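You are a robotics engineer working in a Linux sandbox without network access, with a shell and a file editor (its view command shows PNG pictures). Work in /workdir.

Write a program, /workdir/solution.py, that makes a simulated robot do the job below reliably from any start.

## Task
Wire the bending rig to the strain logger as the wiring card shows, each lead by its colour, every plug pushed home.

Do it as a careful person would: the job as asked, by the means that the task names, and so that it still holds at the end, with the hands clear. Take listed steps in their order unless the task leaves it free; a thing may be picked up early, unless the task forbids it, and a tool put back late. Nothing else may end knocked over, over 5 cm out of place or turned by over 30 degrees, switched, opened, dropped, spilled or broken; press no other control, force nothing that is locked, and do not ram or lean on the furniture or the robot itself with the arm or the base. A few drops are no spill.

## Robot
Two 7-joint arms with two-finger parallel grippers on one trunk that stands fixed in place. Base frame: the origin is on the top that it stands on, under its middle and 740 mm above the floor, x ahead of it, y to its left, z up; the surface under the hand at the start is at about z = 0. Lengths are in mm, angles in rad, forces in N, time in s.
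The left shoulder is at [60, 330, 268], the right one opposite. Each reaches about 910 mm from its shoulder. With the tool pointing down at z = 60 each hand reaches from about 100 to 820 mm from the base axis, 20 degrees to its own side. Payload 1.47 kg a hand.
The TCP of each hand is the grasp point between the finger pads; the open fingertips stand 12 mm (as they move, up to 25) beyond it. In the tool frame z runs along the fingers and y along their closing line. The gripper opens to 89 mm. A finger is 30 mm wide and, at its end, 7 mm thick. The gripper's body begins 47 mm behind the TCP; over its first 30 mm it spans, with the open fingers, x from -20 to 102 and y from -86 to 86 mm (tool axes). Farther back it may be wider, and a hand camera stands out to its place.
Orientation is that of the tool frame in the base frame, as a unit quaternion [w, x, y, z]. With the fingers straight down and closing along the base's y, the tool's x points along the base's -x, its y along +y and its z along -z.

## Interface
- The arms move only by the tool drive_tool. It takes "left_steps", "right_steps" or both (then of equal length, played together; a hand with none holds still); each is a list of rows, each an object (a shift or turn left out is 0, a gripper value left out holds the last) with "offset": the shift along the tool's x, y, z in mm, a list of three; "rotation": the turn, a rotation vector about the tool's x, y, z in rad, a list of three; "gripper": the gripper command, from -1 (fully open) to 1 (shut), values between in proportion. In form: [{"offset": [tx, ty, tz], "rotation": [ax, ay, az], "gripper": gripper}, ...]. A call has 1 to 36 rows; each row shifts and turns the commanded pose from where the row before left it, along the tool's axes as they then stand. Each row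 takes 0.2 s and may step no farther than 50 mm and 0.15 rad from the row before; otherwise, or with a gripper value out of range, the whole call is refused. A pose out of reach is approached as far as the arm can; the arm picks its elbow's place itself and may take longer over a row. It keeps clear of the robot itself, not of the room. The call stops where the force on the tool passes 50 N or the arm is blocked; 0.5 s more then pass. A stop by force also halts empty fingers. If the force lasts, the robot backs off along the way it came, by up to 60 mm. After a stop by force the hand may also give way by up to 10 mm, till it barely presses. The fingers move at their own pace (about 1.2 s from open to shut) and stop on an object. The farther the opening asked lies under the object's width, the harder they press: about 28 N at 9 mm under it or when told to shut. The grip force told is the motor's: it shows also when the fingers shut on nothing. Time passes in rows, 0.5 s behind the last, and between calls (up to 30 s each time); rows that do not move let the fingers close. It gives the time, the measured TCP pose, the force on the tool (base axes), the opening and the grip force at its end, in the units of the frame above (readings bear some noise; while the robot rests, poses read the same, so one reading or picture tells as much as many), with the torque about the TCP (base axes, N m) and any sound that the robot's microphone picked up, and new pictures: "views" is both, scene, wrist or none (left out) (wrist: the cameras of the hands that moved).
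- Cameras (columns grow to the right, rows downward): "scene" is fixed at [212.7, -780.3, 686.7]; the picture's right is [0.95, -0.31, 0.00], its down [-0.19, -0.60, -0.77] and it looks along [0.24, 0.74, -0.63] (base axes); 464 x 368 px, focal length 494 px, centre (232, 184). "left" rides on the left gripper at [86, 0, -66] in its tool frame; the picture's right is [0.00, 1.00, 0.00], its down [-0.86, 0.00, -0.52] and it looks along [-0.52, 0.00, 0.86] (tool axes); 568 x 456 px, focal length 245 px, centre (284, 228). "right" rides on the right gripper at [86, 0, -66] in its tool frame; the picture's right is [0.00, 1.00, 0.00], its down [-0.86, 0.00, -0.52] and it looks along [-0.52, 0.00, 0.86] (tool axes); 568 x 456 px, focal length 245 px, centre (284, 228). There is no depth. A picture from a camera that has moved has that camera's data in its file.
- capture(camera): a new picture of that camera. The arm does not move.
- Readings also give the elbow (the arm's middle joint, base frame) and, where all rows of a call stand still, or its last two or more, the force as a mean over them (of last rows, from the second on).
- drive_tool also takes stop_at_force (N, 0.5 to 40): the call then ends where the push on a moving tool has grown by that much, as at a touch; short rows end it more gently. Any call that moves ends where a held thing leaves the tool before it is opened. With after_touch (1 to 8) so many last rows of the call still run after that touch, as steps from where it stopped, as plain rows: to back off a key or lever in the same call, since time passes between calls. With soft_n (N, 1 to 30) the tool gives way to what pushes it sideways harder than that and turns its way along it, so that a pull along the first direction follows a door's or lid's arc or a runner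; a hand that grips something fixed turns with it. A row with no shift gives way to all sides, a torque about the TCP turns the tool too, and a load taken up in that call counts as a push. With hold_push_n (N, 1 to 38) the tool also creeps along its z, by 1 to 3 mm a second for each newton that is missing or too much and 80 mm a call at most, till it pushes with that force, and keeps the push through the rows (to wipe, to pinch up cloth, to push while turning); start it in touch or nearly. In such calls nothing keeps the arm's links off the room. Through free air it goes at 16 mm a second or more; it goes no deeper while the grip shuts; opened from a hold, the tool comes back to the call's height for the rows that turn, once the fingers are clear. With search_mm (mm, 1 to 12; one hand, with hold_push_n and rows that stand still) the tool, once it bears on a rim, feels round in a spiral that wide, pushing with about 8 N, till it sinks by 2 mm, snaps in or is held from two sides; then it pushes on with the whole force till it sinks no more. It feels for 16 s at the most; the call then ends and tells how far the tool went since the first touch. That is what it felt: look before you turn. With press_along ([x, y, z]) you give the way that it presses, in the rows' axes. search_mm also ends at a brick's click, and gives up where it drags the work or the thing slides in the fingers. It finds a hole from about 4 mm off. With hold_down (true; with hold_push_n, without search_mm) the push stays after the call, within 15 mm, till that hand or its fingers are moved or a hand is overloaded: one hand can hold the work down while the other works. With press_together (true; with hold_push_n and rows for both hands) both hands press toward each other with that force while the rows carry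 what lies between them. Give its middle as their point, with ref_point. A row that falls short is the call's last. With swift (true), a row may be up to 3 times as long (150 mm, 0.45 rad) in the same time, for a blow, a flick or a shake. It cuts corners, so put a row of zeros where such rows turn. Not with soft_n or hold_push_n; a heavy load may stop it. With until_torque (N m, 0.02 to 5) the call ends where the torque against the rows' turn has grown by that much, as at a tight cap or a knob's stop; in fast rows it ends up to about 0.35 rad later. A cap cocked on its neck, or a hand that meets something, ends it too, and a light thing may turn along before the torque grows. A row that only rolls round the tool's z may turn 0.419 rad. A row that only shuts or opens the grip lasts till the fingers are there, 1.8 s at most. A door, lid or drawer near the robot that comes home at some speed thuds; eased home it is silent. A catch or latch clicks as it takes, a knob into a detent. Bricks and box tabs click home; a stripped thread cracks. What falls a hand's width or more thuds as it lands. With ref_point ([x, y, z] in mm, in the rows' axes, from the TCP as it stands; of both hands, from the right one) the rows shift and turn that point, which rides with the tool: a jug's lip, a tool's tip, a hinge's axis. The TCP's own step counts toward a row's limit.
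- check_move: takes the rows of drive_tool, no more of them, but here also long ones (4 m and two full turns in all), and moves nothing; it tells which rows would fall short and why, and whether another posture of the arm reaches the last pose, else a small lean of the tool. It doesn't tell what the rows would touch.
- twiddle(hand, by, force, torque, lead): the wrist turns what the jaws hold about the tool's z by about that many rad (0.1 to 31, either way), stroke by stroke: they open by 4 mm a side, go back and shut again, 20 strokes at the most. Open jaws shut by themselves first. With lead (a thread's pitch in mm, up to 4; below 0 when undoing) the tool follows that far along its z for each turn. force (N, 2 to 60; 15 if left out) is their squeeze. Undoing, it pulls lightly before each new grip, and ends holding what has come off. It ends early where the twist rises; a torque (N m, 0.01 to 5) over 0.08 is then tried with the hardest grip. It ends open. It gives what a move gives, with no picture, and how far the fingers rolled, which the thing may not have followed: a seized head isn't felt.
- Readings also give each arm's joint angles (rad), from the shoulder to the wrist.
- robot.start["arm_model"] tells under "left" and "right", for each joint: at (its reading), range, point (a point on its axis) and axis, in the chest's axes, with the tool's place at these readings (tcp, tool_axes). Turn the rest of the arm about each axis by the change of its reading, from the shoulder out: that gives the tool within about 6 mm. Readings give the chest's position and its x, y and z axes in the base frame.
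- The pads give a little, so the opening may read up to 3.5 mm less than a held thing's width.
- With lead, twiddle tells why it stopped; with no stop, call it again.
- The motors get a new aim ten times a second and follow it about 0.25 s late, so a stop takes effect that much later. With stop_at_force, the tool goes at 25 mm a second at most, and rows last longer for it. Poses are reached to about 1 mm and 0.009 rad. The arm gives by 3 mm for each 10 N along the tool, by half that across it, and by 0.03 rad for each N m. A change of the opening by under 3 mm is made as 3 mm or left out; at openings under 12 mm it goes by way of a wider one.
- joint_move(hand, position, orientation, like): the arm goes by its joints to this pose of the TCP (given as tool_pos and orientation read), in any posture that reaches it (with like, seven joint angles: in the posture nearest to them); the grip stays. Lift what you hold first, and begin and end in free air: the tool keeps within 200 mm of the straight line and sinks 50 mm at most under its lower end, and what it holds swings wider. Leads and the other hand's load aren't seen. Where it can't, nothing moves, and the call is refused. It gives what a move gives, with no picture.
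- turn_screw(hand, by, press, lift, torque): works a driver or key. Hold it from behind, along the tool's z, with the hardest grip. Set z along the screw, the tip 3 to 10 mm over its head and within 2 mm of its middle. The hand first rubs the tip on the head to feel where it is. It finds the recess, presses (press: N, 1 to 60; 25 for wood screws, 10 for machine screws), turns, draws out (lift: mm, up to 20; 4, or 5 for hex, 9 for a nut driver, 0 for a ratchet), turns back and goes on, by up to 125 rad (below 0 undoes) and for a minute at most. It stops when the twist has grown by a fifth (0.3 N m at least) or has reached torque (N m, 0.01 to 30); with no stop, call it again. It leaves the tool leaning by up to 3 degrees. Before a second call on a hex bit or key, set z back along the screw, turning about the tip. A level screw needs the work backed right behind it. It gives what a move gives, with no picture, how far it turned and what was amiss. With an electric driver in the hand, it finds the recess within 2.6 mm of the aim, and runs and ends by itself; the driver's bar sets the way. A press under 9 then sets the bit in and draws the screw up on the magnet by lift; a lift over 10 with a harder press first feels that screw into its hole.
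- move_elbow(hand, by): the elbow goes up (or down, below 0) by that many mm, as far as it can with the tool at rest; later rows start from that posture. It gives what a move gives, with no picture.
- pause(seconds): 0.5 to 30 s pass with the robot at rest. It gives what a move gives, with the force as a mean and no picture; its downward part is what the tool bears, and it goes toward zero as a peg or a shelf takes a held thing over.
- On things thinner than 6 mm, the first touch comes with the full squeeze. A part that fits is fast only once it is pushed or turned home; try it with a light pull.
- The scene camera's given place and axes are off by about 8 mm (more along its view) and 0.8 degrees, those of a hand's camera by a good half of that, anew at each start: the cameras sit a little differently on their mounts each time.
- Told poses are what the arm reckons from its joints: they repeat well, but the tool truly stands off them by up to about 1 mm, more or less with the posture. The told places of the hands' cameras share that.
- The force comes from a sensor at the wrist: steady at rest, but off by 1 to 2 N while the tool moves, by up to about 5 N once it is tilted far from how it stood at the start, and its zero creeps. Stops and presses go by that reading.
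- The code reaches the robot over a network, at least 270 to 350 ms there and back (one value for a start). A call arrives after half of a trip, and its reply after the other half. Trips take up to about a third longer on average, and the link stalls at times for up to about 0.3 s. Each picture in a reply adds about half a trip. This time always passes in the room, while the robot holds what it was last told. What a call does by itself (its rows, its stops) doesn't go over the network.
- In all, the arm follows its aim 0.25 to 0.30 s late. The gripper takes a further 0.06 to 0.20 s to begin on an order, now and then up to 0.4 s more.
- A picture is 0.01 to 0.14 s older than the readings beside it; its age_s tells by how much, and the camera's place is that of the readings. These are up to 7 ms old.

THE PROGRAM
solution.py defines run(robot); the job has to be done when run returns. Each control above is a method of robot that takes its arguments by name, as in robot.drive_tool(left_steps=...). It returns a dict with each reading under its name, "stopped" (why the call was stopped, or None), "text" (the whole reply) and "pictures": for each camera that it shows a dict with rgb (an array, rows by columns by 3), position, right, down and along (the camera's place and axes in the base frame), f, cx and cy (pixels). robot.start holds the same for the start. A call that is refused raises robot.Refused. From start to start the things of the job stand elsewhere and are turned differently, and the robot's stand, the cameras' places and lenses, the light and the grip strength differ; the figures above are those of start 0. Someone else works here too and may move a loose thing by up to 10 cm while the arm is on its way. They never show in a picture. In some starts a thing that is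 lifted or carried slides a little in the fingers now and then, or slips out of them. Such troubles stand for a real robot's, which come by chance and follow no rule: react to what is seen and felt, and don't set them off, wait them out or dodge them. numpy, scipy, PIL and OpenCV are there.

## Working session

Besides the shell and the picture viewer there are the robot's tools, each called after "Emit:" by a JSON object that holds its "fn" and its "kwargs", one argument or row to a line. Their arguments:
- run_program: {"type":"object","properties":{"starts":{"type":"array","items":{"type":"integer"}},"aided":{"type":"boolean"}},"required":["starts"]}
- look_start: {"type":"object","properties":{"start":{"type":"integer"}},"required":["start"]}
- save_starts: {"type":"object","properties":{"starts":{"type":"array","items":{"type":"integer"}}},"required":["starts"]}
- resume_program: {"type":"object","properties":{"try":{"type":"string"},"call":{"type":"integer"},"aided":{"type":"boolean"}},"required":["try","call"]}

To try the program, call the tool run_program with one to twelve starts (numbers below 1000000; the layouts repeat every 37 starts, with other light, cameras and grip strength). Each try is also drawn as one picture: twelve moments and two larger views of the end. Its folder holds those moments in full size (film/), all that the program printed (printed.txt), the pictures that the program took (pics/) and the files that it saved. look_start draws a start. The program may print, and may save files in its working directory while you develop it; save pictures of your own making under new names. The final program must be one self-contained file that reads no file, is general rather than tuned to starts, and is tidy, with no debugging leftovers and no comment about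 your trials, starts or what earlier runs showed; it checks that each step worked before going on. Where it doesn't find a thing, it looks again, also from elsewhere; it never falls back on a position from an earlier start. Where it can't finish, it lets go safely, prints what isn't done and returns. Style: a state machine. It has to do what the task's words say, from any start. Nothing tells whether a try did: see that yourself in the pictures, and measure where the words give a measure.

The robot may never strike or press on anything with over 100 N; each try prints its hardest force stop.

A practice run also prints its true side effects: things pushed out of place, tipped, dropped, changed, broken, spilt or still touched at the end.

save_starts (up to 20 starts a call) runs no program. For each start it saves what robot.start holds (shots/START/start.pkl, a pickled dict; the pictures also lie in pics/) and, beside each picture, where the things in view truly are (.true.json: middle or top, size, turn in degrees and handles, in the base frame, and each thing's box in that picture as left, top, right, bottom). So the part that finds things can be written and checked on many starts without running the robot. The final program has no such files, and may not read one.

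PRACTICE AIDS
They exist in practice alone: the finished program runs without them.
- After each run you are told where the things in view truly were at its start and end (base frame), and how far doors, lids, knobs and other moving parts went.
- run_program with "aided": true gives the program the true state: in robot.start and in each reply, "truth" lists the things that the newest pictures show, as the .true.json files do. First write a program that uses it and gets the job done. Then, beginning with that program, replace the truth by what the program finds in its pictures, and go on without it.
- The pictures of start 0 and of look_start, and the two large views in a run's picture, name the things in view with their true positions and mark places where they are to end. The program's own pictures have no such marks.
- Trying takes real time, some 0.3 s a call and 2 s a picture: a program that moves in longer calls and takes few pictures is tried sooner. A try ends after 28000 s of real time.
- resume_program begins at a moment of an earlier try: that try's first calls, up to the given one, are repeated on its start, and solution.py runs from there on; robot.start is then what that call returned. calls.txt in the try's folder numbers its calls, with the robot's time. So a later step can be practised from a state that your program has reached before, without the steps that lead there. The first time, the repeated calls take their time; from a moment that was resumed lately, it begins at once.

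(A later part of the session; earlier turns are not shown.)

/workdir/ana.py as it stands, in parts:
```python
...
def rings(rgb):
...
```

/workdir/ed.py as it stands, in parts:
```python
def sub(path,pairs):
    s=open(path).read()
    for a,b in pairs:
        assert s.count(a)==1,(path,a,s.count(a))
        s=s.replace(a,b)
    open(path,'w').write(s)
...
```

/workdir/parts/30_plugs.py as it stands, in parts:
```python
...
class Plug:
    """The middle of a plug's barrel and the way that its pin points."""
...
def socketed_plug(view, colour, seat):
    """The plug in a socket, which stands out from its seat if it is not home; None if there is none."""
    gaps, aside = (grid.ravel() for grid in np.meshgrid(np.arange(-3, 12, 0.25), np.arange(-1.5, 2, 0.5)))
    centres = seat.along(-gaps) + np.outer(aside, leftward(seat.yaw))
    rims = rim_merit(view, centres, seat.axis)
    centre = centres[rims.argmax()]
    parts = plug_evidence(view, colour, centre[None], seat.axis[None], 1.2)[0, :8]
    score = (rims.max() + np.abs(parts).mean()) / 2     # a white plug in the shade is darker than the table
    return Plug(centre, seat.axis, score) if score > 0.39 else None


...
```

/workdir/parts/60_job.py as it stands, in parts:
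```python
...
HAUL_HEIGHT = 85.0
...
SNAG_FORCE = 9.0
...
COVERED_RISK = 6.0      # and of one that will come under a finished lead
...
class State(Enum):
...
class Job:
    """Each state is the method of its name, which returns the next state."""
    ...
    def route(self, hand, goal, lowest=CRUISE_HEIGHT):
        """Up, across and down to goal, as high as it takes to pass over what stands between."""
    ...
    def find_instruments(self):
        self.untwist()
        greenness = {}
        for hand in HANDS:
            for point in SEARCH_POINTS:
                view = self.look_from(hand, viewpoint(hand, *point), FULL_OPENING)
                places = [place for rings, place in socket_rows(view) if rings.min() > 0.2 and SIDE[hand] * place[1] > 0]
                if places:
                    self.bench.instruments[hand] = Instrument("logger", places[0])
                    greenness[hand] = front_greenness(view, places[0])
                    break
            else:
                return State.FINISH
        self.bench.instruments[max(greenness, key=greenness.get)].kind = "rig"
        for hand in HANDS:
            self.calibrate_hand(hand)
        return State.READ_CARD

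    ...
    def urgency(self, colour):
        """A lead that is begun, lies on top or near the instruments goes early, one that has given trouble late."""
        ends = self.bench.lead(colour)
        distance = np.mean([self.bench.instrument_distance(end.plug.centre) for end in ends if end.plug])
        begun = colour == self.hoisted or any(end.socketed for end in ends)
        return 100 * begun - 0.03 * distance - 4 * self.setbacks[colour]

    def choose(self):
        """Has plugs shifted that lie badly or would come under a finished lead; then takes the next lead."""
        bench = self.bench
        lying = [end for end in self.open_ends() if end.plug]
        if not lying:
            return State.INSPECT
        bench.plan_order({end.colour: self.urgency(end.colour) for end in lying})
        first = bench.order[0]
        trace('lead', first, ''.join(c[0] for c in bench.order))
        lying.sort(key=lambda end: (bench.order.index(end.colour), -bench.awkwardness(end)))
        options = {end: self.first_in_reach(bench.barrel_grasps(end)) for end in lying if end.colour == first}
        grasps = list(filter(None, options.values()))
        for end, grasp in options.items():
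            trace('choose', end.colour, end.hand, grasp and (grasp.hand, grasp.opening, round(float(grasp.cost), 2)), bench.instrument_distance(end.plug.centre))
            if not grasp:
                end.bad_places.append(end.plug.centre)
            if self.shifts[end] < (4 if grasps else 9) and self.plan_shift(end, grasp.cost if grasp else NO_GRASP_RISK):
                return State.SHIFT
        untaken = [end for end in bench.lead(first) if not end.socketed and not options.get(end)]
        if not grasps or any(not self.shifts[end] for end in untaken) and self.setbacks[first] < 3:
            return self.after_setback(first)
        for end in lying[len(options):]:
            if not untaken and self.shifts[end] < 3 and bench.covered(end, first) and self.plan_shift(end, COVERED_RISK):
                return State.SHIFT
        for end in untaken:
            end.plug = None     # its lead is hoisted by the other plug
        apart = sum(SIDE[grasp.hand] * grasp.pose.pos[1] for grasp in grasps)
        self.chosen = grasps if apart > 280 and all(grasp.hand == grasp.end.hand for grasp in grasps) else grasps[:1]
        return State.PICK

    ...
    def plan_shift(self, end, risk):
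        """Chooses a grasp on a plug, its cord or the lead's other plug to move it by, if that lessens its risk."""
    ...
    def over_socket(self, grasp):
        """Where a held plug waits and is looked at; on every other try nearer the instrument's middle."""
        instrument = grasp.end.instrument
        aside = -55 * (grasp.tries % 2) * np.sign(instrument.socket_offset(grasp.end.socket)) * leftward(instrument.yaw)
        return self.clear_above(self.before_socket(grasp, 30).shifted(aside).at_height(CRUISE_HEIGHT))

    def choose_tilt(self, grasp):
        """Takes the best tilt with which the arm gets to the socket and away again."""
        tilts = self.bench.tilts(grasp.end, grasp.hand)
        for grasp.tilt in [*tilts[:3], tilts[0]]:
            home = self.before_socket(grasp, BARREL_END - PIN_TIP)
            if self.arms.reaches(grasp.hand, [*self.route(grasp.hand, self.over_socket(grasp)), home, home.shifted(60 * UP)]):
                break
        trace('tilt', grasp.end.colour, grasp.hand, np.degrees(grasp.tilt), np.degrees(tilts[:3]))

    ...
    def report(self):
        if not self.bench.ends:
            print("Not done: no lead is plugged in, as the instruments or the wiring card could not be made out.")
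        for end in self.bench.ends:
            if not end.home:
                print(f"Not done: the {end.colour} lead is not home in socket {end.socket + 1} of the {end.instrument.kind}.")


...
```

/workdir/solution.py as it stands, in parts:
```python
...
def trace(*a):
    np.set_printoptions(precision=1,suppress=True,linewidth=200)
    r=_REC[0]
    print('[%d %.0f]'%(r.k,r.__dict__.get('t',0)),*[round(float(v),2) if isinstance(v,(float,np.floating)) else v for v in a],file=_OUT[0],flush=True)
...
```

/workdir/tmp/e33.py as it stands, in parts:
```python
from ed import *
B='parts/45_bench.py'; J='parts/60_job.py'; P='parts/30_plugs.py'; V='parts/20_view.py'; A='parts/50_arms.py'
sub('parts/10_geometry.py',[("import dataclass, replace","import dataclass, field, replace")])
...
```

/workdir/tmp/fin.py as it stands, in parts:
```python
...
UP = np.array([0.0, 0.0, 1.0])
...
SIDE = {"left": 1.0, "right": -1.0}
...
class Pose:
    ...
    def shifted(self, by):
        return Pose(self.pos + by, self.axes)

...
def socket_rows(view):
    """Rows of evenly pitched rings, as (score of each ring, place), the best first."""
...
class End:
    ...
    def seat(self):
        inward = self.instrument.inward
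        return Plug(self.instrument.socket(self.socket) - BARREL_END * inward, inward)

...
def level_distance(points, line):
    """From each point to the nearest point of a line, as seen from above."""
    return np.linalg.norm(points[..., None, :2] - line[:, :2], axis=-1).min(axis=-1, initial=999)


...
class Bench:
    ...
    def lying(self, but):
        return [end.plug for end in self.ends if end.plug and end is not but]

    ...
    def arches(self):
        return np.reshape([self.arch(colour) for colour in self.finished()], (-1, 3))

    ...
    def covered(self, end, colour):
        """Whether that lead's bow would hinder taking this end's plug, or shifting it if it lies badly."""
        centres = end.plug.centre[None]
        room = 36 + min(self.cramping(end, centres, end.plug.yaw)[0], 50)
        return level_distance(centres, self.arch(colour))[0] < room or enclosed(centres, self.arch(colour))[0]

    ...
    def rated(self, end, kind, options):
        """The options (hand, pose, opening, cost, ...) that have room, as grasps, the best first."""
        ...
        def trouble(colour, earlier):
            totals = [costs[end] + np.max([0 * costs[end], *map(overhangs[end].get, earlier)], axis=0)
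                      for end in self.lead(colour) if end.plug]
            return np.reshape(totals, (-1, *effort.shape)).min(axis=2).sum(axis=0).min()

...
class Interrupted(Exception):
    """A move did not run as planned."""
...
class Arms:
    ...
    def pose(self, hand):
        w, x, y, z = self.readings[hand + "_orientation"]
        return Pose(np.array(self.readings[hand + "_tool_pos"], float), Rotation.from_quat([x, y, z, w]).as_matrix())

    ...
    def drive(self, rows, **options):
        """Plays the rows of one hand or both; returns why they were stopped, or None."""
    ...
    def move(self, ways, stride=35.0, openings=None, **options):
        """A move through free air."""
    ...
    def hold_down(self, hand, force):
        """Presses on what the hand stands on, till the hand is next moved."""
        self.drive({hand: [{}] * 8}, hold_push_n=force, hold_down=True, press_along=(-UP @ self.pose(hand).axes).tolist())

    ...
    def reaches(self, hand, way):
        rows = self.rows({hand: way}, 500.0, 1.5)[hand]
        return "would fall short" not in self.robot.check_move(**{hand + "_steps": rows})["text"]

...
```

```bash
cd /workdir && cat parts/45_bench.py
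```

```text
# ---------------------------------------------------------------- planning

GRIP_LEAN = deg(4)                              # keeps the hand's body off the logger
GRIP_POINT = np.array([-7.0, 0.0, 20.0])        # where the barrel's middle sits in the fingers
BOOT_GRIP_POINT = np.array([-32.5, 0.0, 18.0])  # the same, when they hold the boot behind it
GRIP_WIDTH = {"barrel": 2 * PLUG_RADIUS, "ends": 2 * BARREL_END, "cord": 2 * CORD_RADIUS}


@dataclass(eq=False)
class End:
    """One end of a lead and the socket that it belongs in."""
    colour: str
    instrument: Instrument
    socket: int
    hand: str               # the one on the instrument's side
    socketed: bool = False  # its pin is in the socket
    home: bool = False      # and it is pushed all the way
    plug: Plug = None       # where it was last seen lying
    presses: int = 0        # on its boot, since it was put in
    bad_places: list = field(default_factory=list)  # where it could not be taken

    def seat(self):
        inward = self.instrument.inward
        return Plug(self.instrument.socket(self.socket) - BARREL_END * inward, inward)

    def gap(self, centre):
        """How far a plug with its middle there is from being home."""
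        return (self.seat().centre - centre) @ self.instrument.inward


@dataclass(eq=False)
class Grasp:
    """A hold on a plug's barrel, on the barrel's two ends or on the cord behind it."""
    end: End
    kind: str
    hand: str
    pose: Pose
    opening: float
    cost: float
    behind: float = 0.0     # how far along the lead from the plug's middle
    taken: Plug = None      # the plug in the tool frame, as it was when the fingers shut
    plug: Plug = None       # and as it is now believed to be
    tilt: float = None      # of the hand about the plug, at the socket
    tries: int = 0          # to find the hole

    @property
    def spot(self):
        return self.pose.to_base(FINGERTIP * UP) * FLAT

    def pose_for(self, centre, yaw, tilt=0.0):
        """The pose that puts the held plug there, level."""
        lean = np.arctan2(self.plug.axis[2], -self.plug.axis[0])
        return Pose.placing(self.plug.centre, centre, tool_axes(yaw, lean, tilt))


def wrist_turn(hand, yaw):
    """The tool's yaw, counted from the middle of what that wrist can turn."""
    return wrap(yaw - SIDE[hand] * np.pi / 2)


def shoulder_distance(hand, points):
    return np.hypot(points[..., 0] - SHOULDER[0], points[..., 1] - SIDE[hand] * SHOULDER[1])


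def comfortable(hand, pose):
    """Whether the pose is well clear of the arm's joint limits, of the trunk and of both columns."""
    points = pose.to_base([(0, 0, -150), (100, 0, -80), (0, 0, FINGERTIP)])
    wrist, camera, tips = shoulder_distance(hand, points)
    return (180 < wrist < 720 and camera > 115 and tips > 95 and points[0, 0] > 95
            and shoulder_distance(OTHER[hand], points[0]) > 200 and abs(wrist_turn(hand, pose.yaw)) < deg(112))


def detours(grasp, moves):
    """The stages of each move of a grasp: along a straight line, but bent round that arm's column."""
    stages = np.multiply.outer(np.linspace(0, 1, 9), moves)
    outward = grasp.spot + stages - [SHOULDER[0], SIDE[grasp.hand] * SHOULDER[1], 0]
    distances = np.linalg.norm(outward, axis=-1, keepdims=True)
    least = np.minimum(np.linspace(distances[0], distances[-1], 9), 195)
    return (stages + np.maximum(least - distances, 0) * unit(outward))[1:]


def wrist_room(hand, seat, tilt):
    """About how far the last joint is from its stop, which it meets when the hand points away from the shoulder."""
    bearing = np.arctan2(seat.centre[1] - SIDE[hand] * SHOULDER[1], seat.centre[0] - SHOULDER[0])
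    return SIDE[hand] * (seat.yaw - bearing - 2 * tilt)


def level_distance(points, line):
    """From each point to the nearest point of a line, as seen from above."""
    return np.linalg.norm(points[..., None, :2] - line[:, :2], axis=-1).min(axis=-1, initial=999)


def enclosed(points, line):
    """Whether each point lies within the line, closed end to end, as seen from above."""
    outline = line[:, :2].astype(np.float32)
    return np.array([cv2.pointPolygonTest(outline, point[:2].tolist(), False) > 0 for point in points])


class Bench:
    """What is known of the things on the table, and the choice of grasps and places among them."""

    def __init__(self):
        self.instruments = {}
        self.ends = []
        self.views = []
        self.missed = []    # grasps that did not work
        self.order = ()     # the colours of the leads still to do

    def lead(self, colour):
        return [end for end in self.ends if end.colour == colour]

    def partner(self, end):
        return next(other for other in self.lead(end.colour) if other is not end)

    def seated(self, but=None):
        return [end.seat() for end in self.ends if end.socketed and end is not but]

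    def lying(self, but):
        return [end.plug for end in self.ends if end.plug and end is not but]

    def free_sockets(self, instrument):
        return [end.socket for end in self.ends if end.instrument is instrument and not end.socketed]

    def solids(self):
        return ([block for each in self.instruments.values() for block in each.corners()]
                + [plug.corners() for plug in self.seated()])

    def in_place(self, instrument):
        """Whether any of the latest views shows the instrument's labels or its plugs where they should be."""
        ends = [end for end in self.ends if end.instrument is instrument and end.socketed]
        return any(track(view, replace(instrument), self.free_sockets(instrument))
                   or 2 * sum(bool(socketed_plug(view, end.colour, end.seat())) for end in ends) > len(ends)
                   for view in self.views)

    def arch(self, colour):
        """Points along the bow that a lead makes in front of the instruments once both its plugs are in."""
        a, b = (end.seat() for end in self.lead(colour))
        t = np.linspace(0, 1, 50)
        blend = np.column_stack([(1 - t) ** 3, 3 * t * (1 - t) ** 2, 3 * t * t * (1 - t), t ** 3])
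        for reach in range(40, 400, 10):
            bow = blend @ [*a.along([-BOOT_END, -reach]), *b.along([-reach, -BOOT_END])]
            if np.linalg.norm(np.diff(bow, axis=0), axis=1).sum() > CORD_LENGTH - 10:
                break
        return np.array([a.centre, *bow, b.centre])

    def finished(self):
        return [colour for colour in COLOURS if all(end.socketed for end in self.lead(colour))]

    def earlier(self, colour):
        """The leads that will be finished when that one's turn comes."""
        return [*self.finished(), *itertools.takewhile(lambda other: other != colour, self.order)]

    def arches(self):
        return np.reshape([self.arch(colour) for colour in self.finished()], (-1, 3))

    def overhang(self, centres, colours):
        """How much the bows of these leads would hinder a grasp in each of the places."""
        hindrances = [46 - np.minimum(level_distance(centres, arch), 46) + 25 * enclosed(centres, arch)
                      for arch in map(self.arch, colours)]
        return np.max([np.zeros(len(centres)), *hindrances], axis=0)

    def covered(self, end, colour):
        """Whether that lead's bow would hinder taking this end's plug, or shifting it if it lies badly."""
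        centres = end.plug.centre[None]
        room = 36 + min(self.cramping(end, centres, end.plug.yaw)[0], 50)
        return level_distance(centres, self.arch(colour))[0] < room or enclosed(centres, self.arch(colour))[0]

    def behind_instruments(self, point):
        return min(self.instruments.values(), key=lambda each: each.distance(point)).local(point)[0] > 105

    def instrument_distance(self, points):
        return np.min([each.distance(points) for each in self.instruments.values()], axis=0, initial=999)

    @staticmethod
    def plug_clearance(pose, opening, plugs):
        if not plugs:
            return 999.0
        stations, radii = np.array([(-22, 4), (-10, 7.5), (-3, 7), (3, 7), (10, 7.5), (21, 1.5), (27, 1.5)]).T
        points = pose.to_tool([plug.along(stations) for plug in plugs])
        return min((block_distance(points, low, high) - radii).min() for low, high in gripper_blocks(opening))

    def clearance(self, pose, opening, but=None):
        """The room between the hand and all that is fixed: the instruments and the plugs in them."""
        return min(self.instrument_distance(pose.to_base(gripper_surface(round(opening)))).min(),
                   self.plug_clearance(pose, opening, self.seated(but)))

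    def tilts(self, end, hand):
        """Tilts of the hand at that end's socket, the best for its wrist and the other instrument's corner first."""
        seat = end.seat()

        def cost(tilt):
            pose = Pose.placing(GRIP_POINT, seat.along(-6), tool_axes(seat.yaw, GRIP_LEAN, tilt))
            lacking = max(4 - self.clearance(pose, 26, but=end), 0)
            return abs(tilt) + 2 * max(deg(22) - wrist_room(hand, seat, tilt), 0) + 0.3 * lacking

        return sorted(deg(np.arange(-25, 26, 5)), key=cost)

    # ------------------------------------------------------------ grasps

    def other_leads(self, colour, points):
        """Whether every view that shows a point has a lead of another colour there."""
        taken, shown = np.ones(points.shape[:-1], bool), np.zeros(points.shape[:-1], bool)
        for view in self.views:
            visible = view.sample(view.unhidden, points) > 0.99
            taken &= (view.sample(view.other_leads[colour], points) > 0.3) | ~visible
            shown |= visible
        return taken & shown

    def clutter(self, colour, footprints):
        """For each footprint, the shares of it with other cords on the table and in the air."""
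        points = footprints[:, :, None] * FLAT + np.outer([3, 14, 22, 30, 38, 46], UP)
        taken = self.other_leads(colour, points)
        return taken[..., 0].mean(axis=1), taken[..., 1:].any(axis=-1).mean(axis=1)

    def rated(self, end, kind, options):
        """The options (hand, pose, opening, cost, ...) that have room, as grasps, the best first."""
        grasps, arches = [], self.arches()
        for hand, pose, opening, cost, *more in options:
            if not comfortable(hand, pose) or min(self.clearance(pose.shifted(lift * UP), opening)
                                                  for lift in (0, 15, 30)) < 4:
                continue
            between = np.linspace(-opening / 2, opening / 2, 8)
            under = np.outer([-1, 1], opening / 2 + np.linspace(1, 7, 4)).ravel()
            low, high = self.clutter(end.colour, pose.to_base(
                [[(x, y, FINGERTIP) for x in np.linspace(-15, 15, 11) for y in strip] for strip in (between, under)]))
            tangle = low @ {"barrel": (6, 4), "ends": (0.5, 0.5), "cord": (25, 10)}[kind] + high @ (10, 4)
            cost += tangle * (2.5 if level_distance(pose.pos, arches) < 45 else 1)
            cost += 0.5 * max(2 - self.plug_clearance(pose, opening, self.lying(but=end)), 0)
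            cost += 2 * sum(miss.kind == kind and np.linalg.norm(miss.pose.pos - pose.pos) < 20 for miss in self.missed)
            grasps.append(Grasp(end, kind, hand, pose, opening, cost, *more))
        return sorted(grasps, key=lambda grasp: grasp.cost)

    def barrel_grasps(self, end):
        """Grasps from which the plug can be pushed in: across the barrel, the camera behind it.

        Fingers that stand a little askew turn the plug straight as they shut.
        """
        return self.rated(end, "barrel", [
            (hand, Pose.placing(GRIP_POINT + [along, aside, 0], end.plug.centre,
                                tool_axes(end.plug.yaw + deg(askew), GRIP_LEAN)),
             opening, cost + 0.1 * abs(along) + 1.5 * (hand != end.hand))
            for hand in HANDS for along in (0, -4)
            for opening, aside, askew, cost in ((26, 0, 0, 0), (23, 1.5, 0, 0.1), (23, -1.5, 0, 0.1), (20, 0, 0, 0.3),
                                                (30, 0, 14, 1.3), (30, 0, -14, 1.3))])

    def end_grasps(self, end):
        """Grasps along the plug, for which the hand needs little room beside it."""
        return self.rated(end, "ends", [
            (hand, Pose.placing(np.array([aside, 0, FINGERTIP + 1]), end.plug.centre,
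                                tool_axes(end.plug.yaw + way * np.pi / 2, deg(lean))), 42,
             1 + 0.03 * abs(lean) + 0.05 * abs(aside) + (hand != end.hand))
            for hand in HANDS for way in (1, -1) for lean, aside in (*itertools.product((0, 12, 24, -12), (0, -6)), (34, 4))])

    def cord_grasps(self, end):
        """Pinches of the cord where it shows plainly."""
        traces = [follow_cord(view, end.colour, end.plug, 320) for view in self.views]
        points, shown = max(traces, key=lambda found: found[1].mean() + found[1][:10].mean())
        options = []
        for k in range(5, len(points) - 3, 2):
            if shown[k - 3:k + 4].min() > 0.45 and shown[:k].mean() > 0.5:
                run = points[k - 3] - points[k + 3]
                middle = points[k - 2:k + 3].mean(axis=0) * FLAT
                options += [(hand, Pose.placing(FINGERTIP * UP, middle, tool_axes(np.arctan2(run[1], run[0]) + flip)),
                             18, 2 + 0.03 * k + 0.3 * (hand != end.hand), BOOT_END + (k + 1) * CORD_STRIDE)
                            for hand in HANDS for flip in (0, np.pi)]
        return self.rated(end, "cord", options)

    # ------------------------------------------------------------ places

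    def cramping(self, end, centres, yaws):
        """How much room the hand would lack to take that end's plug by its barrel in each of these places."""
        cameras = centres - 95 * heading(yaws) + 65 * UP
        return np.maximum([2 * (78 - self.instrument_distance(centres)), 2 * (45 - self.instrument_distance(cameras)),
                           195 - shoulder_distance(end.hand, centres), 135 - shoulder_distance(end.hand, cameras),
                           0.3 * (70 + end.instrument.local(centres)[:, 0]), 0.3 * (170 - centres[:, 0]),
                           -0.5 * SIDE[end.hand] * centres[:, 1]], 0).sum(axis=0)

    def place_costs(self, end, centres, yaws):
        """How awkward these places would be for that end's plug, with the other leads counted in."""
        centres = centres * FLAT + PLUG_RADIUS * UP
        spots = np.array([(a, b) for a in np.linspace(-27, 15, 8) for b in np.linspace(-22, 22, 11)])
        low, high = self.clutter(end.colour, centres[:, None] + spots[:, :1] * heading(yaws)[:, None]
                                 + spots[:, 1:] * leftward(yaws)[:, None])
        crowding = sum(np.maximum(2 * (32 - plug.distance(centres)), 0) for plug in self.lying(but=end))
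        failures = sum(np.linalg.norm(centres - place, axis=1) < 35 for place in end.bad_places)
        glare = end.colour == "white" and np.max([view.sample(view.glare, centres) for view in self.views], axis=0)
        return (self.cramping(end, centres, yaws) + self.overhang(centres, self.earlier(end.colour))
                + crowding + 90 * low + 120 * high + 8 * failures + 20 * glare)

    def dangers(self, end, centres):
        """How near these places are to an instrument's foot or side, the robot, the table's edge or a finished lead."""
        return np.maximum([3 * (28 - self.instrument_distance(centres)), 15 + end.instrument.local(centres)[:, 0],
                           165 - shoulder_distance(end.hand, centres), 115 - centres[:, 0],
                           3 * (np.abs(centres[:, 1]) - 475), 4 * (32 - level_distance(centres, self.arches()))], 0).sum(axis=0)

    def awkwardness(self, end):
        centres = end.plug.centre[None]
        return (self.place_costs(end, centres, np.array([end.plug.yaw])) + self.dangers(end, centres))[0]

    def plan_order(self, urgency):
        """Orders the leads, each with its urgency, so that the least shifting keeps loose plugs from under the bows.

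        A lead's two plugs can be moved toward the instruments one by one, but along the lead only together.
        """
        sideways, forward = np.mgrid[-180:181:15, -120:121:15]
        moves = np.column_stack([forward.ravel(), sideways.ravel(), np.zeros(forward.size)])
        effort = 6 * (sideways != 0) + 0.05 * np.abs(sideways) + 12 * (forward != 0) + 0.1 * np.abs(forward)
        costs, overhangs = {}, {}
        for end in (end for end in self.ends if end.plug):
            centres = end.plug.centre + moves
            costs[end] = effort.ravel() + self.cramping(end, centres, end.plug.yaw) + self.dangers(end, centres)
            overhangs[end] = {colour: self.overhang(centres, [colour]) for colour in COLOURS}

        @lru_cache(maxsize=None)
        def trouble(colour, earlier):
            totals = [costs[end] + np.max([0 * costs[end], *map(overhangs[end].get, earlier)], axis=0)
                      for end in self.lead(colour) if end.plug]
            return np.reshape(totals, (-1, *effort.shape)).min(axis=2).sum(axis=0).min()

        finished, planned = frozenset(self.finished()), tuple(colour for colour in self.order if colour in urgency)
        self.order = min(itertools.permutations(urgency), key=lambda order: 10 * (order != planned) + sum(
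            trouble(colour, finished.union(order[:rank])) + rank * urgency[colour] for rank, colour in enumerate(order)))

    @staticmethod
    def outcomes(end, grasp, moves):
        """Where that end's plug comes to lie, and how turned, for each move of a grasp; and how unsure that is.

        The plug near the grasp goes along, but swings back from a move across its cord.
        The far one is drawn after it once the cord is taut, and pushed only if the cord is straight.
        """
        span = end.plug.centre * FLAT - grasp.spot
        distance, bearing = np.linalg.norm(span), np.arctan2(span[1], span[0])
        length = max(grasp.behind if end is grasp.end else LEAD_LENGTH - grasp.behind, distance)
        trail = span - moves
        pushed = np.maximum(distance - np.linalg.norm(trail, axis=1), 0) * min(length / 200, 1)
        if end is grasp.end:
            give = np.clip(1.3 * (length - 70), 0, 120)
            lag = -np.clip(moves @ leftward(bearing), -give, give) / max(length, 70)
            return (grasp.spot + moves + distance * heading(bearing + lag), end.plug.yaw + 1.25 * lag,
                    pushed + 40 * np.abs(lag))
        pulled = np.maximum(np.linalg.norm(trail, axis=1, keepdims=True) - length, 0) * unit(trail)
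        shoved = np.outer(0.6 * np.exp((distance - length) / 25) * pushed, heading(bearing))
        pointing = end.plug.axis + pulled / 60
        return grasp.spot + span - pulled + shoved, np.arctan2(pointing[:, 1], pointing[:, 0]), pushed

    def best_shift(self, grasp, target):
        """The move of a grasp on a lead that leaves the target's plug in the best place, and what is gained by it."""
        moves = np.array([0 * UP, *(length * heading(deg(way)) for length in (*range(24, 120, 10), *range(130, 290, 20))
                                    for way in range(0, 360, 12))])
        costs = np.zeros(len(moves))
        for end in self.lead(target.colour):
            if end.plug:
                centres, yaws, doubt = self.outcomes(end, grasp, moves)
                awkward = self.place_costs(end, centres, yaws)
                costs += awkward if end is target else 0.6 * np.minimum(awkward, 60)
                costs += 0.2 * doubt + self.dangers(end, centres)
            elif end.socketed:
                spans = np.linalg.norm(grasp.spot + moves - end.seat().centre, axis=1)
                costs[spans > max(LEAD_LENGTH - 60 - grasp.behind, spans[0])] = np.inf
        efforts = (0.14 * np.linalg.norm(moves, axis=1) + 18 * self.crosses_arch(grasp, moves)
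                   + 0.5 * self.overhang(grasp.spot + moves, self.finished()))
        for k in np.argsort(costs + efforts)[:np.isfinite(costs).sum()]:
            if k and all(comfortable(grasp.hand, pose) and self.clearance(pose, grasp.opening) > 4
                         for pose in map(grasp.pose.shifted, detours(grasp, moves[k]))):
                return moves[k], costs[0] - costs[k]
        return 0 * UP, -np.inf

    def crosses_arch(self, grasp, moves):
        """Whether the fingers would sweep a finished lead on each of these moves."""
        return level_distance(grasp.spot + detours(grasp, moves)[1:], self.arches()).min(axis=0) < 30
```

```bash
cd /workdir && cat parts/40_card.py
```

```text
# ---------------------------------------------------------------- the wiring card

BAR_LENGTH = 203.0      # each row: the rig's label, a bar in the lead's colour, the logger's label
ROW_PITCH = 32.7
LABEL_SPAN = {"rig": (-212.0, -109.0), "logger": (109.0, 195.0)}


def colour_bars(view, colour):
    """Long level patches of a colour, each as the pixels of its left and right end. Print may cut them in two."""
    bars = []
    for strength, cut in itertools.product((0.16, 0.26), (5, 75)):
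        mask = cv2.medianBlur((view.colours[colour] > strength).astype(np.uint8), 3)
        joined = cv2.morphologyEx(mask, cv2.MORPH_CLOSE, np.ones((1, cut), np.uint8))
        for outline in cv2.findContours(joined, cv2.RETR_LIST, cv2.CHAIN_APPROX_NONE)[0]:
            centre, size, angle = cv2.minAreaRect(outline)
            length, width = max(size) + 1, min(size) + 1
            way = heading(deg(angle if size[0] > size[1] else angle + 90))[:2]
            if length > 60 and 5 < length / width < 13 and abs(way[0]) > 0.85:
                inside = mask[cv2.fillConvexPoly(0 * mask, cv2.convexHull(outline), 1) > 0]
                ends = centre + np.outer([0.5, -0.5], way * length)
                ends = ends[np.argsort(-view.ray(ends)[:, 1])]
                if (inside.size > 0.8 * length * width and inside.mean() > 0.5
                        and all(np.abs(ends - other).max() > 3 for other in bars)):
                    bars.append(ends)
    return bars


def card_layouts(view):
    """Ways to read the bars in view as the card: (colour of each row, homography from card to picture)."""
    for bars in itertools.product(*(colour_bars(view, colour) for colour in HUES)):
        bars = np.array(bars)
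        span = (bars[:, 1] - bars[:, 0]).mean(axis=0)
        drop = bars.mean(axis=1) @ np.array([-span[1], span[0]]) / (span @ span) * BAR_LENGTH / ROW_PITCH
        order = np.argsort(drop)
        rows = np.zeros(len(bars), int)
        rows[order[1:]] = np.cumsum(np.round(np.diff(drop[order])))
        if len(set(rows)) < len(rows):
            continue
        for first in range(SOCKETS - rows.max()):
            on_card = np.array([(side * BAR_LENGTH / 2, (first + row) * ROW_PITCH) for row in rows for side in (-1, 1)])
            mapping = cv2.findHomography(on_card, bars.reshape(-1, 2))[0]
            if mapping is not None and np.abs(cv2.perspectiveTransform(on_card[None], mapping)
                                              - bars.reshape(-1, 2)).max() < 3:
                colour_at = dict(zip(first + rows, HUES))
                yield [colour_at.get(row, "white") for row in range(SOCKETS)], mapping


def lettering(bright):
    """Bright print, cut to its own bounds and brought to one size."""
    ink = cv2.morphologyEx(bright, cv2.MORPH_TOPHAT, disc(len(bright) // 6))
    ink = np.clip(ink / (np.percentile(ink, 95) + 1e-6), 0, 1)

    def bounds(profile):
        return np.flatnonzero(profile >= 0.45 * profile.max())[[0, -1]]

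    top, bottom = bounds(np.percentile(ink, 80, axis=1))
    left, right = bounds(np.percentile(ink[top:bottom + 1], 90, axis=0))
    frame = np.meshgrid(left + (right - left) * np.linspace(-0.09, 1.09, 112),
                        top + (bottom - top) * np.linspace(-0.25, 1.25, 40))
    return blur(read_pixels(ink, np.dstack(frame)), 1.2)


def likeness(one, other):
    """How alike two letterings are; each piece may sit a little off."""
    return np.mean([cv2.matchTemplate(one[:, start:start + 34], other[2:-2, start + 3:start + 31],
                                      cv2.TM_CCOEFF_NORMED).max() for start in (0, 26, 52, 78)])


def card_labels(view, mapping, kind):
    across, down = np.meshgrid(np.arange(*LABEL_SPAN[kind], 0.4), np.arange(-14.0, 14.0, 0.4))
    dark = -np.log(view.rgb.mean(axis=2) + 30)
    return np.array([lettering(read_pixels(dark, cv2.perspectiveTransform(np.dstack([across, down + row * ROW_PITCH]),
                                                                          mapping)))
                     for row in range(SOCKETS)])


def best_pairing(alike):
    """For each row of a table of likenesses its own column; their likenesses; the lead over the next best pairing."""
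    pairings = np.array(list(itertools.permutations(range(SOCKETS))))
    fits = alike[np.arange(SOCKETS), pairings]
    best, second = np.argsort(-fits.sum(axis=1))[:2]
    return pairings[best], fits[best], fits[best].sum() - fits[second].sum()


def card_reading(view, instruments):
    """For each instrument, how like each socket's label is to the card's for each colour; None if no card shows."""
    labels = {each.kind: [lettering(picture) for picture in each.labels] for each in instruments}
    reading, best = None, 0.72
    for colours, mapping in card_layouts(view):
        alike = np.array([[[likeness(one, other) for other in labels[kind]] for one in card_labels(view, mapping, kind)]
                          for kind in labels])[:, [colours.index(colour) for colour in COLOURS]]
        weakest = np.sort([best_pairing(table)[1] for table in alike])[:, :2].mean()
        if weakest > best:
            reading, best = alike, weakest
    return reading
```

```bash
cd /workdir && python3 - <<'E'
from ed import *
sub('parts/30_plugs.py',[("""    score = (rims.max() + np.abs(parts).mean()) / 2     # a white plug in the shade is darker than the table
    return Plug(centre, seat.axis, score) if score > 0.39 else None""",
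"""    outlined = rims.max() + np.abs(parts).mean() > 0.78     # a white plug in the shade is darker than the table
    return Plug(centre, seat.axis, parts.mean()) if parts.mean() > 0.3 or outlined else None""")])
sub('parts/45_bench.py',[("""        return self.rated(end, "ends", [
""","""        stances = (*itertools.product((0, 12, 24, -12), (0, -6)), (34, 4))
        return self.rated(end, "ends", [
"""),("for lean, aside in (*itertools.product((0, 12, 24, -12), (0, -6)), (34, 4))])","for lean, aside in stances])"),
("""                           3 * (np.abs(centres[:, 1]) - 475), 4 * (32 - level_distance(centres, self.arches()))], 0).sum(axis=0)""",
"""                           3 * (np.abs(centres[:, 1]) - 475),
                           4 * (32 - level_distance(centres, self.arches()))], 0).sum(axis=0)"""),
("""        finished, planned = frozenset(self.finished()), tuple(colour for colour in self.order if colour in urgency)
        self.order = min(itertools.permutations(urgency), key=lambda order: 10 * (order != planned) + sum(
            trouble(colour, finished.union(order[:rank])) + rank * urgency[colour] for rank, colour in enumerate(order)))
""","""        def total(order):
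            return 10 * (order != planned) + sum(trouble(colour, finished.union(order[:rank])) + rank * urgency[colour]
                                                 for rank, colour in enumerate(order))

        finished, planned = frozenset(self.finished()), tuple(colour for colour in self.order if colour in urgency)
        self.order = min(itertools.permutations(urgency), key=total)
""")])
sub('parts/50_arms.py',[("""        self.drive({hand: [{}] * 8}, hold_push_n=force, hold_down=True, press_along=(-UP @ self.pose(hand).axes).tolist())""",
"""        down = -UP @ self.pose(hand).axes
        self.drive({hand: [{}] * 8}, hold_push_n=force, hold_down=True, press_along=down.tolist())""")])
sub('parts/60_job.py',[("""                places = [place for rings, place in socket_rows(view) if rings.min() > 0.2 and SIDE[hand] * place[1] > 0]
""","""                places = [place for rings, place in socket_rows(view)
                          if rings.min() > 0.2 and SIDE[hand] * place[1] > 0]
"""),("""        for end in lying[len(options):]:
            if not untaken and self.shifts[end] < 3 and bench.covered(end, first) and self.plan_shift(end, COVERED_RISK):
                return State.SHIFT
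""","""        in_the_way = (end for end in lying[len(options):] if self.shifts[end] < 3 and bench.covered(end, first))
        if not untaken and any(self.plan_shift(end, COVERED_RISK) for end in in_the_way):
            return State.SHIFT
"""),("""            if self.arms.reaches(grasp.hand, [*self.route(grasp.hand, self.over_socket(grasp)), home, home.shifted(60 * UP)]):
""","""            way = [*self.route(grasp.hand, self.over_socket(grasp)), home, home.shifted(60 * UP)]
            if self.arms.reaches(grasp.hand, way):
"""),("""                print(f"Not done: the {end.colour} lead is not home in socket {end.socket + 1} of the {end.instrument.kind}.")""",
"""                print(f"Not done: the {end.colour} lead is not home in the {end.instrument.kind}'s "
                      f"socket {end.socket + 1} from the left.")""")])
E
python3 final.py tmp/fin.py; python3 lint.py tmp/fin.py; head -40 tmp/fin.py
cat > parts/dev_snag.py <<'E'

_haul=Job.haul
def _fake(self, goals, lowest=HAUL_HEIGHT):
    caller=_sys._getframe(1).f_code.co_name
    n=sum(e.socketed for e in self.bench.ends)
    done=self.__dict__.setdefault('faked',set())
    if caller=='carry' and n in (0,5,10) and n not in done:
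        done.add(n)
        self.arms.move({h: self.route(h,g,lowest)[:2] for h,g in goals.items()}, stop_at_force=SNAG_FORCE)
        trace('FAULT fake snag', n)
        raise Interrupted('fake')
    return _haul(self,goals,lowest)
Job.haul=_fake
E
./build.sh; cat parts/dev_snag.py >> solution.py; python3 -c "import solution"; rm -rf tmp/parts_035; cp -r parts tmp/parts_035
```

```text
2098 lines; long: []
undefined {}
unused []
unknown attr set()
import itertools
from collections import Counter
from contextlib import suppress
from dataclasses import dataclass, field, replace
from enum import Enum, auto
from functools import cached_property, lru_cache

import cv2
import numpy as np
from scipy.optimize import least_squares
from scipy.spatial.transform import Rotation

# Lengths are in mm, forces in N and angles in rad; deg() marks the exceptions.
deg = np.radians
UP = np.array([0.0, 0.0, 1.0])
FLAT = np.array([1.0, 1.0, 0.0])
HANDS = ("left", "right")
SIDE = {"left": 1.0, "right": -1.0}
OTHER = {"left": "right", "right": "left"}

SHOULDER = (60.0, 330.0)
FOOT_RADIUS = 72.0      # of the column under each shoulder
FINGERTIP = 25.2        # from the TCP to the tips of the nearly shut fingers
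FULL_OPENING = 89.0

SOCKETS = 6             # in one level row on the front of each instrument
SOCKET_PITCH = 44.0
SOCKET_HEIGHT = 40.0
LABEL_HEIGHT = 57.0
RING_RADIUS = 7.0
HOLE_RADIUS = 2.5

PLUG_RADIUS = 7.0       # a plug, measured from the middle of its barrel
BARREL_END = 15.2
PIN_TIP = 28.3
BOOT_END = 25.5
CORD_RADIUS = 2.0
CORD_LENGTH = 470.0
LEAD_LENGTH = 530.0     # from the middle of one plug to that of the other
```

Emit:
{"fn": "run_program", "kwargs": {
  "starts": [3707,3708,3710,3714,3717,3720]
}}

```text
start 3707: the program ran to its end; ended at 2253 s after 1033 calls; force stops 0; side effects: none; picture: runs/035_start3707/film.png
truly, at the start (base frame, mm): green lead middle [302.0, -45.0, 4.0]; green plug middle [409.0, 184.0, 7.0], turned 133.0 degrees; green plug middle [269.0, -305.0, 7.0], turned -5.0 degrees; red lead middle [253.0, 125.0, 3.0]; red plug middle [273.0, 389.0, 7.0], turned -4.0 degrees; red plug middle [233.0, -139.0, 7.0], turned -14.0 degrees; yellow lead middle [424.0, -60.0, 3.0]; yellow plug middle [481.0, 197.0, 7.0], turned 160.0 degrees; yellow plug middle [395.0, -323.0, 7.0], turned -6.0 degrees; blue lead middle [313.0, 94.0, 3.0]; blue plug middle [317.0, 359.0, 7.0], turned -1.0 degrees; blue plug middle [305.0, -170.0, 7.0], turned 179.0 degrees; white lead middle [434.0, 155.0, 3.0]; white plug middle [496.0, 413.0, 7.0], turned 167.0 degrees; white plug middle [373.0, -103.0, 7.0], turned 167.0 degrees; orange lead middle [213.0, -16.0, 3.0]
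truly, at the end (base frame, mm): green lead middle [349.0, 157.0, 18.0]; green plug middle [476.0, 324.0, 40.0], turned 90.0 degrees; green plug middle [435.0, -28.0, 40.0], turned 158.0 degrees; red lead middle [334.0, 155.0, 17.0]; red plug middle [479.0, 280.0, 40.0], turned 90.0 degrees; red plug middle [438.0, 16.0, 40.0], turned 95.0 degrees; yellow lead middle [358.0, 77.0, 14.0]; yellow plug middle [481.0, 236.0, 40.0], turned -84.0 degrees; yellow plug middle [427.0, -116.0, 40.0], turned -106.0 degrees; blue lead middle [358.0, 92.0, 19.0]; blue plug middle [483.0, 192.0, 40.0], turned -87.0 degrees; blue plug middle [430.0, -72.0, 40.0], turned -95.0 degrees; white lead middle [362.0, -6.0, 22.0]; white plug middle [485.0, 148.0, 40.0], turned -92.0 degrees; white plug middle [419.0, -203.0, 40.0], turned -86.0 degrees; orange lead middle [373.0, -54.0, 22.0]

start 3708: the program ran to its end; ended at 1581 s after 754 calls; force stops 0; side effects: none; picture: runs/035_start3708/film.png
truly, at the start (base frame, mm): green lead middle [288.0, -160.0, 3.0]; green plug middle [342.0, 98.0, 7.0], turned 178.0 degrees; green plug middle [229.0, -417.0, 7.0], turned -13.0 degrees; red lead middle [252.0, 53.0, 3.0]; red plug middle [297.0, 314.0, 7.0], turned -10.0 degrees; red plug middle [207.0, -208.0, 7.0], turned -11.0 degrees; yellow lead middle [397.0, -176.0, 3.0]; yellow plug middle [429.0, 85.0, 7.0], turned -177.0 degrees; yellow plug middle [359.0, -436.0, 7.0], turned -179.0 degrees; blue lead middle [309.0, -56.0, 5.0]; blue plug middle [298.0, 206.0, 7.0], turned -8.0 degrees; blue plug middle [297.0, -318.0, 7.0], turned 173.0 degrees; white lead middle [379.0, 6.0, 3.0]; white plug middle [391.0, 268.0, 7.0], turned 179.0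 degrees; white plug middle [430.0, -246.0, 7.0], turned -144.0 degrees; orange lead middle [301.0, 39.0, 3.0]
truly, at the end (base frame, mm): green lead middle [361.0, 41.0, 18.0]; green plug middle [467.0, 228.0, 40.0], turned 87.0 degrees; green plug middle [453.0, -142.0, 40.0], turned 95.0 degrees; red lead middle [339.0, 47.0, 17.0]; red plug middle [466.0, 185.0, 40.0], turned -92.0 degrees; red plug middle [451.0, -98.0, 41.0], turned -87.0 degrees; yellow lead middle [364.0, -43.0, 16.0]; yellow plug middle [465.0, 140.0, 40.0], turned -64.0 degrees; yellow plug middle [457.0, -229.0, 40.0], turned 99.0 degrees; blue lead middle [349.0, -45.0, 20.0]; blue plug middle [463.0, 97.0, 40.0], turned 88.0 degrees; blue plug middle [454.0, -186.0, 40.0], turned 92.0 degrees; white lead middle [364.0, -134.0, 18.0]; white plug middle [461.0, 53.0, 40.0], turned -92.0 degrees; white plug middle [460.0, -318.0, 40.0], turned -88.0 degrees; orange lead middle [387.0, -130.0, 19.0]

start 3710: the program ran to its end; ended at 1606 s after 787 calls; force stops 0; side effects: none; picture: runs/035_start3710/film.png
truly, at the start (base frame, mm): green lead middle [332.0, -10.0, 4.0]; green plug middle [332.0, 255.0, 7.0], turned 180.0 degrees; green plug middle [331.0, -275.0, 7.0], turned -2.0 degrees; red lead middle [149.0, -92.0, 3.0]; red plug middle [107.0, 170.0, 7.0], turned 9.0 degrees; red plug middle [191.0, -354.0, 7.0], turned 8.0 degrees; yellow lead middle [406.0, -10.0, 3.0]; yellow plug middle [412.0, 255.0, 7.0], turned 179.0 degrees; yellow plug middle [402.0, -275.0, 7.0], turned -1.0 degrees; blue lead middle [336.0, 94.0, 3.0]; blue plug middle [384.0, 349.0, 7.0], turned -1.0 degrees; blue plug middle [293.0, -158.0, 7.0], turned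 -169.0 degrees; white lead middle [365.0, 8.0, 5.0]; white plug middle [302.0, 255.0, 8.0], turned 18.0 degrees; white plug middle [369.0, -256.0, 7.0], turned -180.0 degrees; orange lead middle [213.0, -47.0, 3.0]
truly, at the end (base frame, mm): green lead middle [336.0, 81.0, 19.0]; green plug middle [429.0, 274.0, 40.0], turned 97.0 degrees; green plug middle [453.0, -75.0, 40.0], turned 89.0 degrees; red lead middle [320.0, 86.0, 18.0]; red plug middle [435.0, 231.0, 40.0], turned -81.0 degrees; red plug middle [455.0, -31.0, 41.0], turned -91.0 degrees; yellow lead middle [339.0, 10.0, 17.0]; yellow plug middle [441.0, 187.0, 40.0], turned -80.0 degrees; yellow plug middle [449.0, -163.0, 40.0], turned -93.0 degrees; blue lead middle [342.0, 39.0, 17.0]; blue plug middle [448.0, 144.0, 40.0], turned 99.0 degrees; blue plug middle [452.0, -119.0, 40.0], turned 94.0 degrees; white lead middle [358.0, -90.0, 17.0]; white plug middle [455.0, 100.0, 40.0], turned -81.0 degrees; white plug middle [446.0, -250.0, 40.0], turned 90.0 degrees; orange lead middle [327.0, -76.0, 18.0]

start 3714: the program ran to its end; ended at 1769 s after 851 calls; force stops 0; side effects: none; picture: runs/035_start3714/film.png
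truly, at the start (base frame, mm): green lead middle [332.0, -12.0, 3.0]; green plug middle [332.0, 253.0, 7.0], turned 0.0 degrees; green plug middle [332.0, -277.0, 7.0], turned -1.0 degrees; red lead middle [157.0, -69.0, 3.0]; red plug middle [174.0, -333.0, 7.0], turned 3.0 degrees; yellow lead middle [399.0, 0.0, 3.0]; yellow plug middle [400.0, 265.0, 7.0], turned -180.0 degrees; yellow plug middle [400.0, -265.0, 7.0], turned 0.0 degrees; blue lead middle [336.0, -102.0, 4.0]; blue plug middle [310.0, 159.0, 7.0], turned -3.0 degrees; blue plug middle [365.0, -365.0, 7.0], turned -174.0 degrees; white lead middle [367.0, 8.0, 3.0]; white plug middle [368.0, 273.0, 7.0], turned 180.0 degrees; white plug middle [368.0, -257.0, 7.0], turned 0.0 degrees; orange lead middle [264.0, -38.0, 3.0]; orange plug middle [245.0, 227.0, 7.0], turned -170.0 degrees
truly, at the end (base frame, mm): green lead middle [332.0, 67.0, 19.0]; green plug middle [429.0, 254.0, 40.0], turned -84.0 degrees; green plug middle [440.0, -108.0, 40.0], turned -90.0 degrees; red lead middle [337.0, 32.0, 24.0]; red plug middle [433.0, 210.0, 40.0], turned -84.0 degrees; red plug middle [438.0, -64.0, 41.0], turned -89.0 degrees; yellow lead middle [337.0, -10.0, 17.0]; yellow plug middle [437.0, 166.0, 40.0], turned -85.0 degrees; yellow plug middle [440.0, -196.0, 40.0], turned -90.0 degrees; blue lead middle [327.0, -7.0, 18.0]; blue plug middle [441.0, 123.0, 40.0], turned -84.0 degrees; blue plug middle [440.0, -152.0, 40.0], turned -91.0 degrees; white lead middle [338.0, -104.0, 17.0]; white plug middle [444.0, 78.0, 40.0], turned 92.0 degrees; white plug middle [440.0, -284.0, 40.0], turned 93.0 degrees; orange lead middle [319.0, -105.0, 17.0]

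start 3717: the program ran to its end; ended at 1373 s after 672 calls; force stops 0; side effects: none; picture: runs/035_start3717/film.png
truly, at the start (base frame, mm): green lead middle [400.0, -118.0, 3.0]; green plug middle [431.0, 144.0, 7.0], turned -8.0 degrees; green plug middle [362.0, -377.0, 7.0], turned -179.0 degrees; red lead middle [260.0, -117.0, 3.0]; red plug middle [209.0, 134.0, 7.0], turned -2.0 degrees; red plug middle [315.0, -365.0, 7.0], turned 168.0 degrees; yellow lead middle [400.0, 20.0, 4.0]; yellow plug middle [403.0, 285.0, 7.0], turned 180.0 degrees; yellow plug middle [416.0, -244.0, 7.0], turned 6.0 degrees; blue lead middle [359.0, -140.0, 4.0]; blue plug middle [305.0, 115.0, 7.0], turned 176.0 degrees; blue plug middle [433.0, -394.0, 7.0], turned 12.0 degrees; white lead middle [351.0, -22.0, 4.0]; white plug middle [356.0, 242.0, 7.0], turned 178.0 degrees; white plug middle [350.0, -287.0, 7.0], turned 4.0 degrees; orange lead middle [283.0, 15.0, 4.0]
truly, at the end (base frame, mm): green lead middle [367.0, 78.0, 18.0]; green plug middle [484.0, 267.0, 40.0], turned 87.0 degrees; green plug middle [431.0, -93.0, 40.0], turned 93.0 degrees; red lead middle [336.0, 94.0, 17.0]; red plug middle [482.0, 223.0, 41.0], turned -101.0 degrees; red plug middle [430.0, -49.0, 40.0], turned -91.0 degrees; yellow lead middle [361.0, 8.0, 17.0]; yellow plug middle [480.0, 179.0, 40.0], turned -93.0 degrees; yellow plug middle [435.0, -181.0, 40.0], turned -88.0 degrees; blue lead middle [338.0, 12.0, 17.0]; blue plug middle [477.0, 135.0, 40.0], turned 84.0 degrees; blue plug middle [433.0, -137.0, 40.0], turned -88.0 degrees; white lead middle [360.0, -73.0, 16.0]; white plug middle [475.0, 91.0, 40.0], turned -91.0 degrees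; white plug middle [438.0, -269.0, 40.0], turned -98.0 degrees; orange lead middle [331.0, -82.0, 18.0]

start 3720: the program ran to its end; ended at 1764 s after 797 calls; force stops 1, the hardest at 50 N; side effects: none; picture: runs/035_start3720/film.png
truly, at the start (base frame, mm): green lead middle [357.0, -88.0, 3.0]; green plug middle [331.0, 175.0, 7.0], turned 3.0 degrees; green plug middle [370.0, -350.0, 7.0], turned 175.0 degrees; red lead middle [161.0, -50.0, 3.0]; red plug middle [173.0, 215.0, 7.0], turned -3.0 degrees; red plug middle [150.0, -315.0, 7.0], turned -3.0 degrees; yellow lead middle [397.0, 27.0, 3.0]; yellow plug middle [398.0, 292.0, 7.0], turned -180.0 degrees; yellow plug middle [398.0, -238.0, 7.0], turned 0.0 degrees; blue lead middle [314.0, -102.0, 3.0]; blue plug middle [295.0, 162.0, 7.0], turned 4.0 degrees; blue plug middle [330.0, -367.0, 7.0], turned -175.0 degrees; white lead middle [366.0, 7.0, 6.0]; white plug middle [360.0, 269.0, 7.0], turned 8.0 degrees; white plug middle [333.0, -254.0, 7.0], turned 178.0 degrees; orange lead middle [257.0, 27.0, 3.0]
truly, at the end (base frame, mm): green lead middle [340.0, 81.0, 19.0]; green plug middle [431.0, 267.0, 40.0], turned 87.0 degrees; green plug middle [458.0, -100.0, 40.0], turned -118.0 degrees; red lead middle [326.0, 83.0, 18.0]; red plug middle [434.0, 224.0, 40.0], turned 99.0 degrees; red plug middle [465.0, -57.0, 40.0], turned -97.0 degrees; yellow lead middle [343.0, -14.0, 16.0]; yellow plug middle [438.0, 180.0, 40.0], turned -85.0 degrees; yellow plug middle [444.0, -187.0, 40.0], turned -99.0 degrees; blue lead middle [330.0, -1.0, 17.0]; blue plug middle [442.0, 136.0, 40.0], turned 95.0 degrees; blue plug middle [452.0, -144.0, 40.0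], turned 81.0 degrees; white lead middle [339.0, -86.0, 19.0]; white plug middle [446.0, 92.0, 40.0], turned 95.0 degrees; white plug middle [431.0, -274.0, 40.0], turned 81.0 degrees; orange lead middle [319.0, -85.0, 18.0]
```

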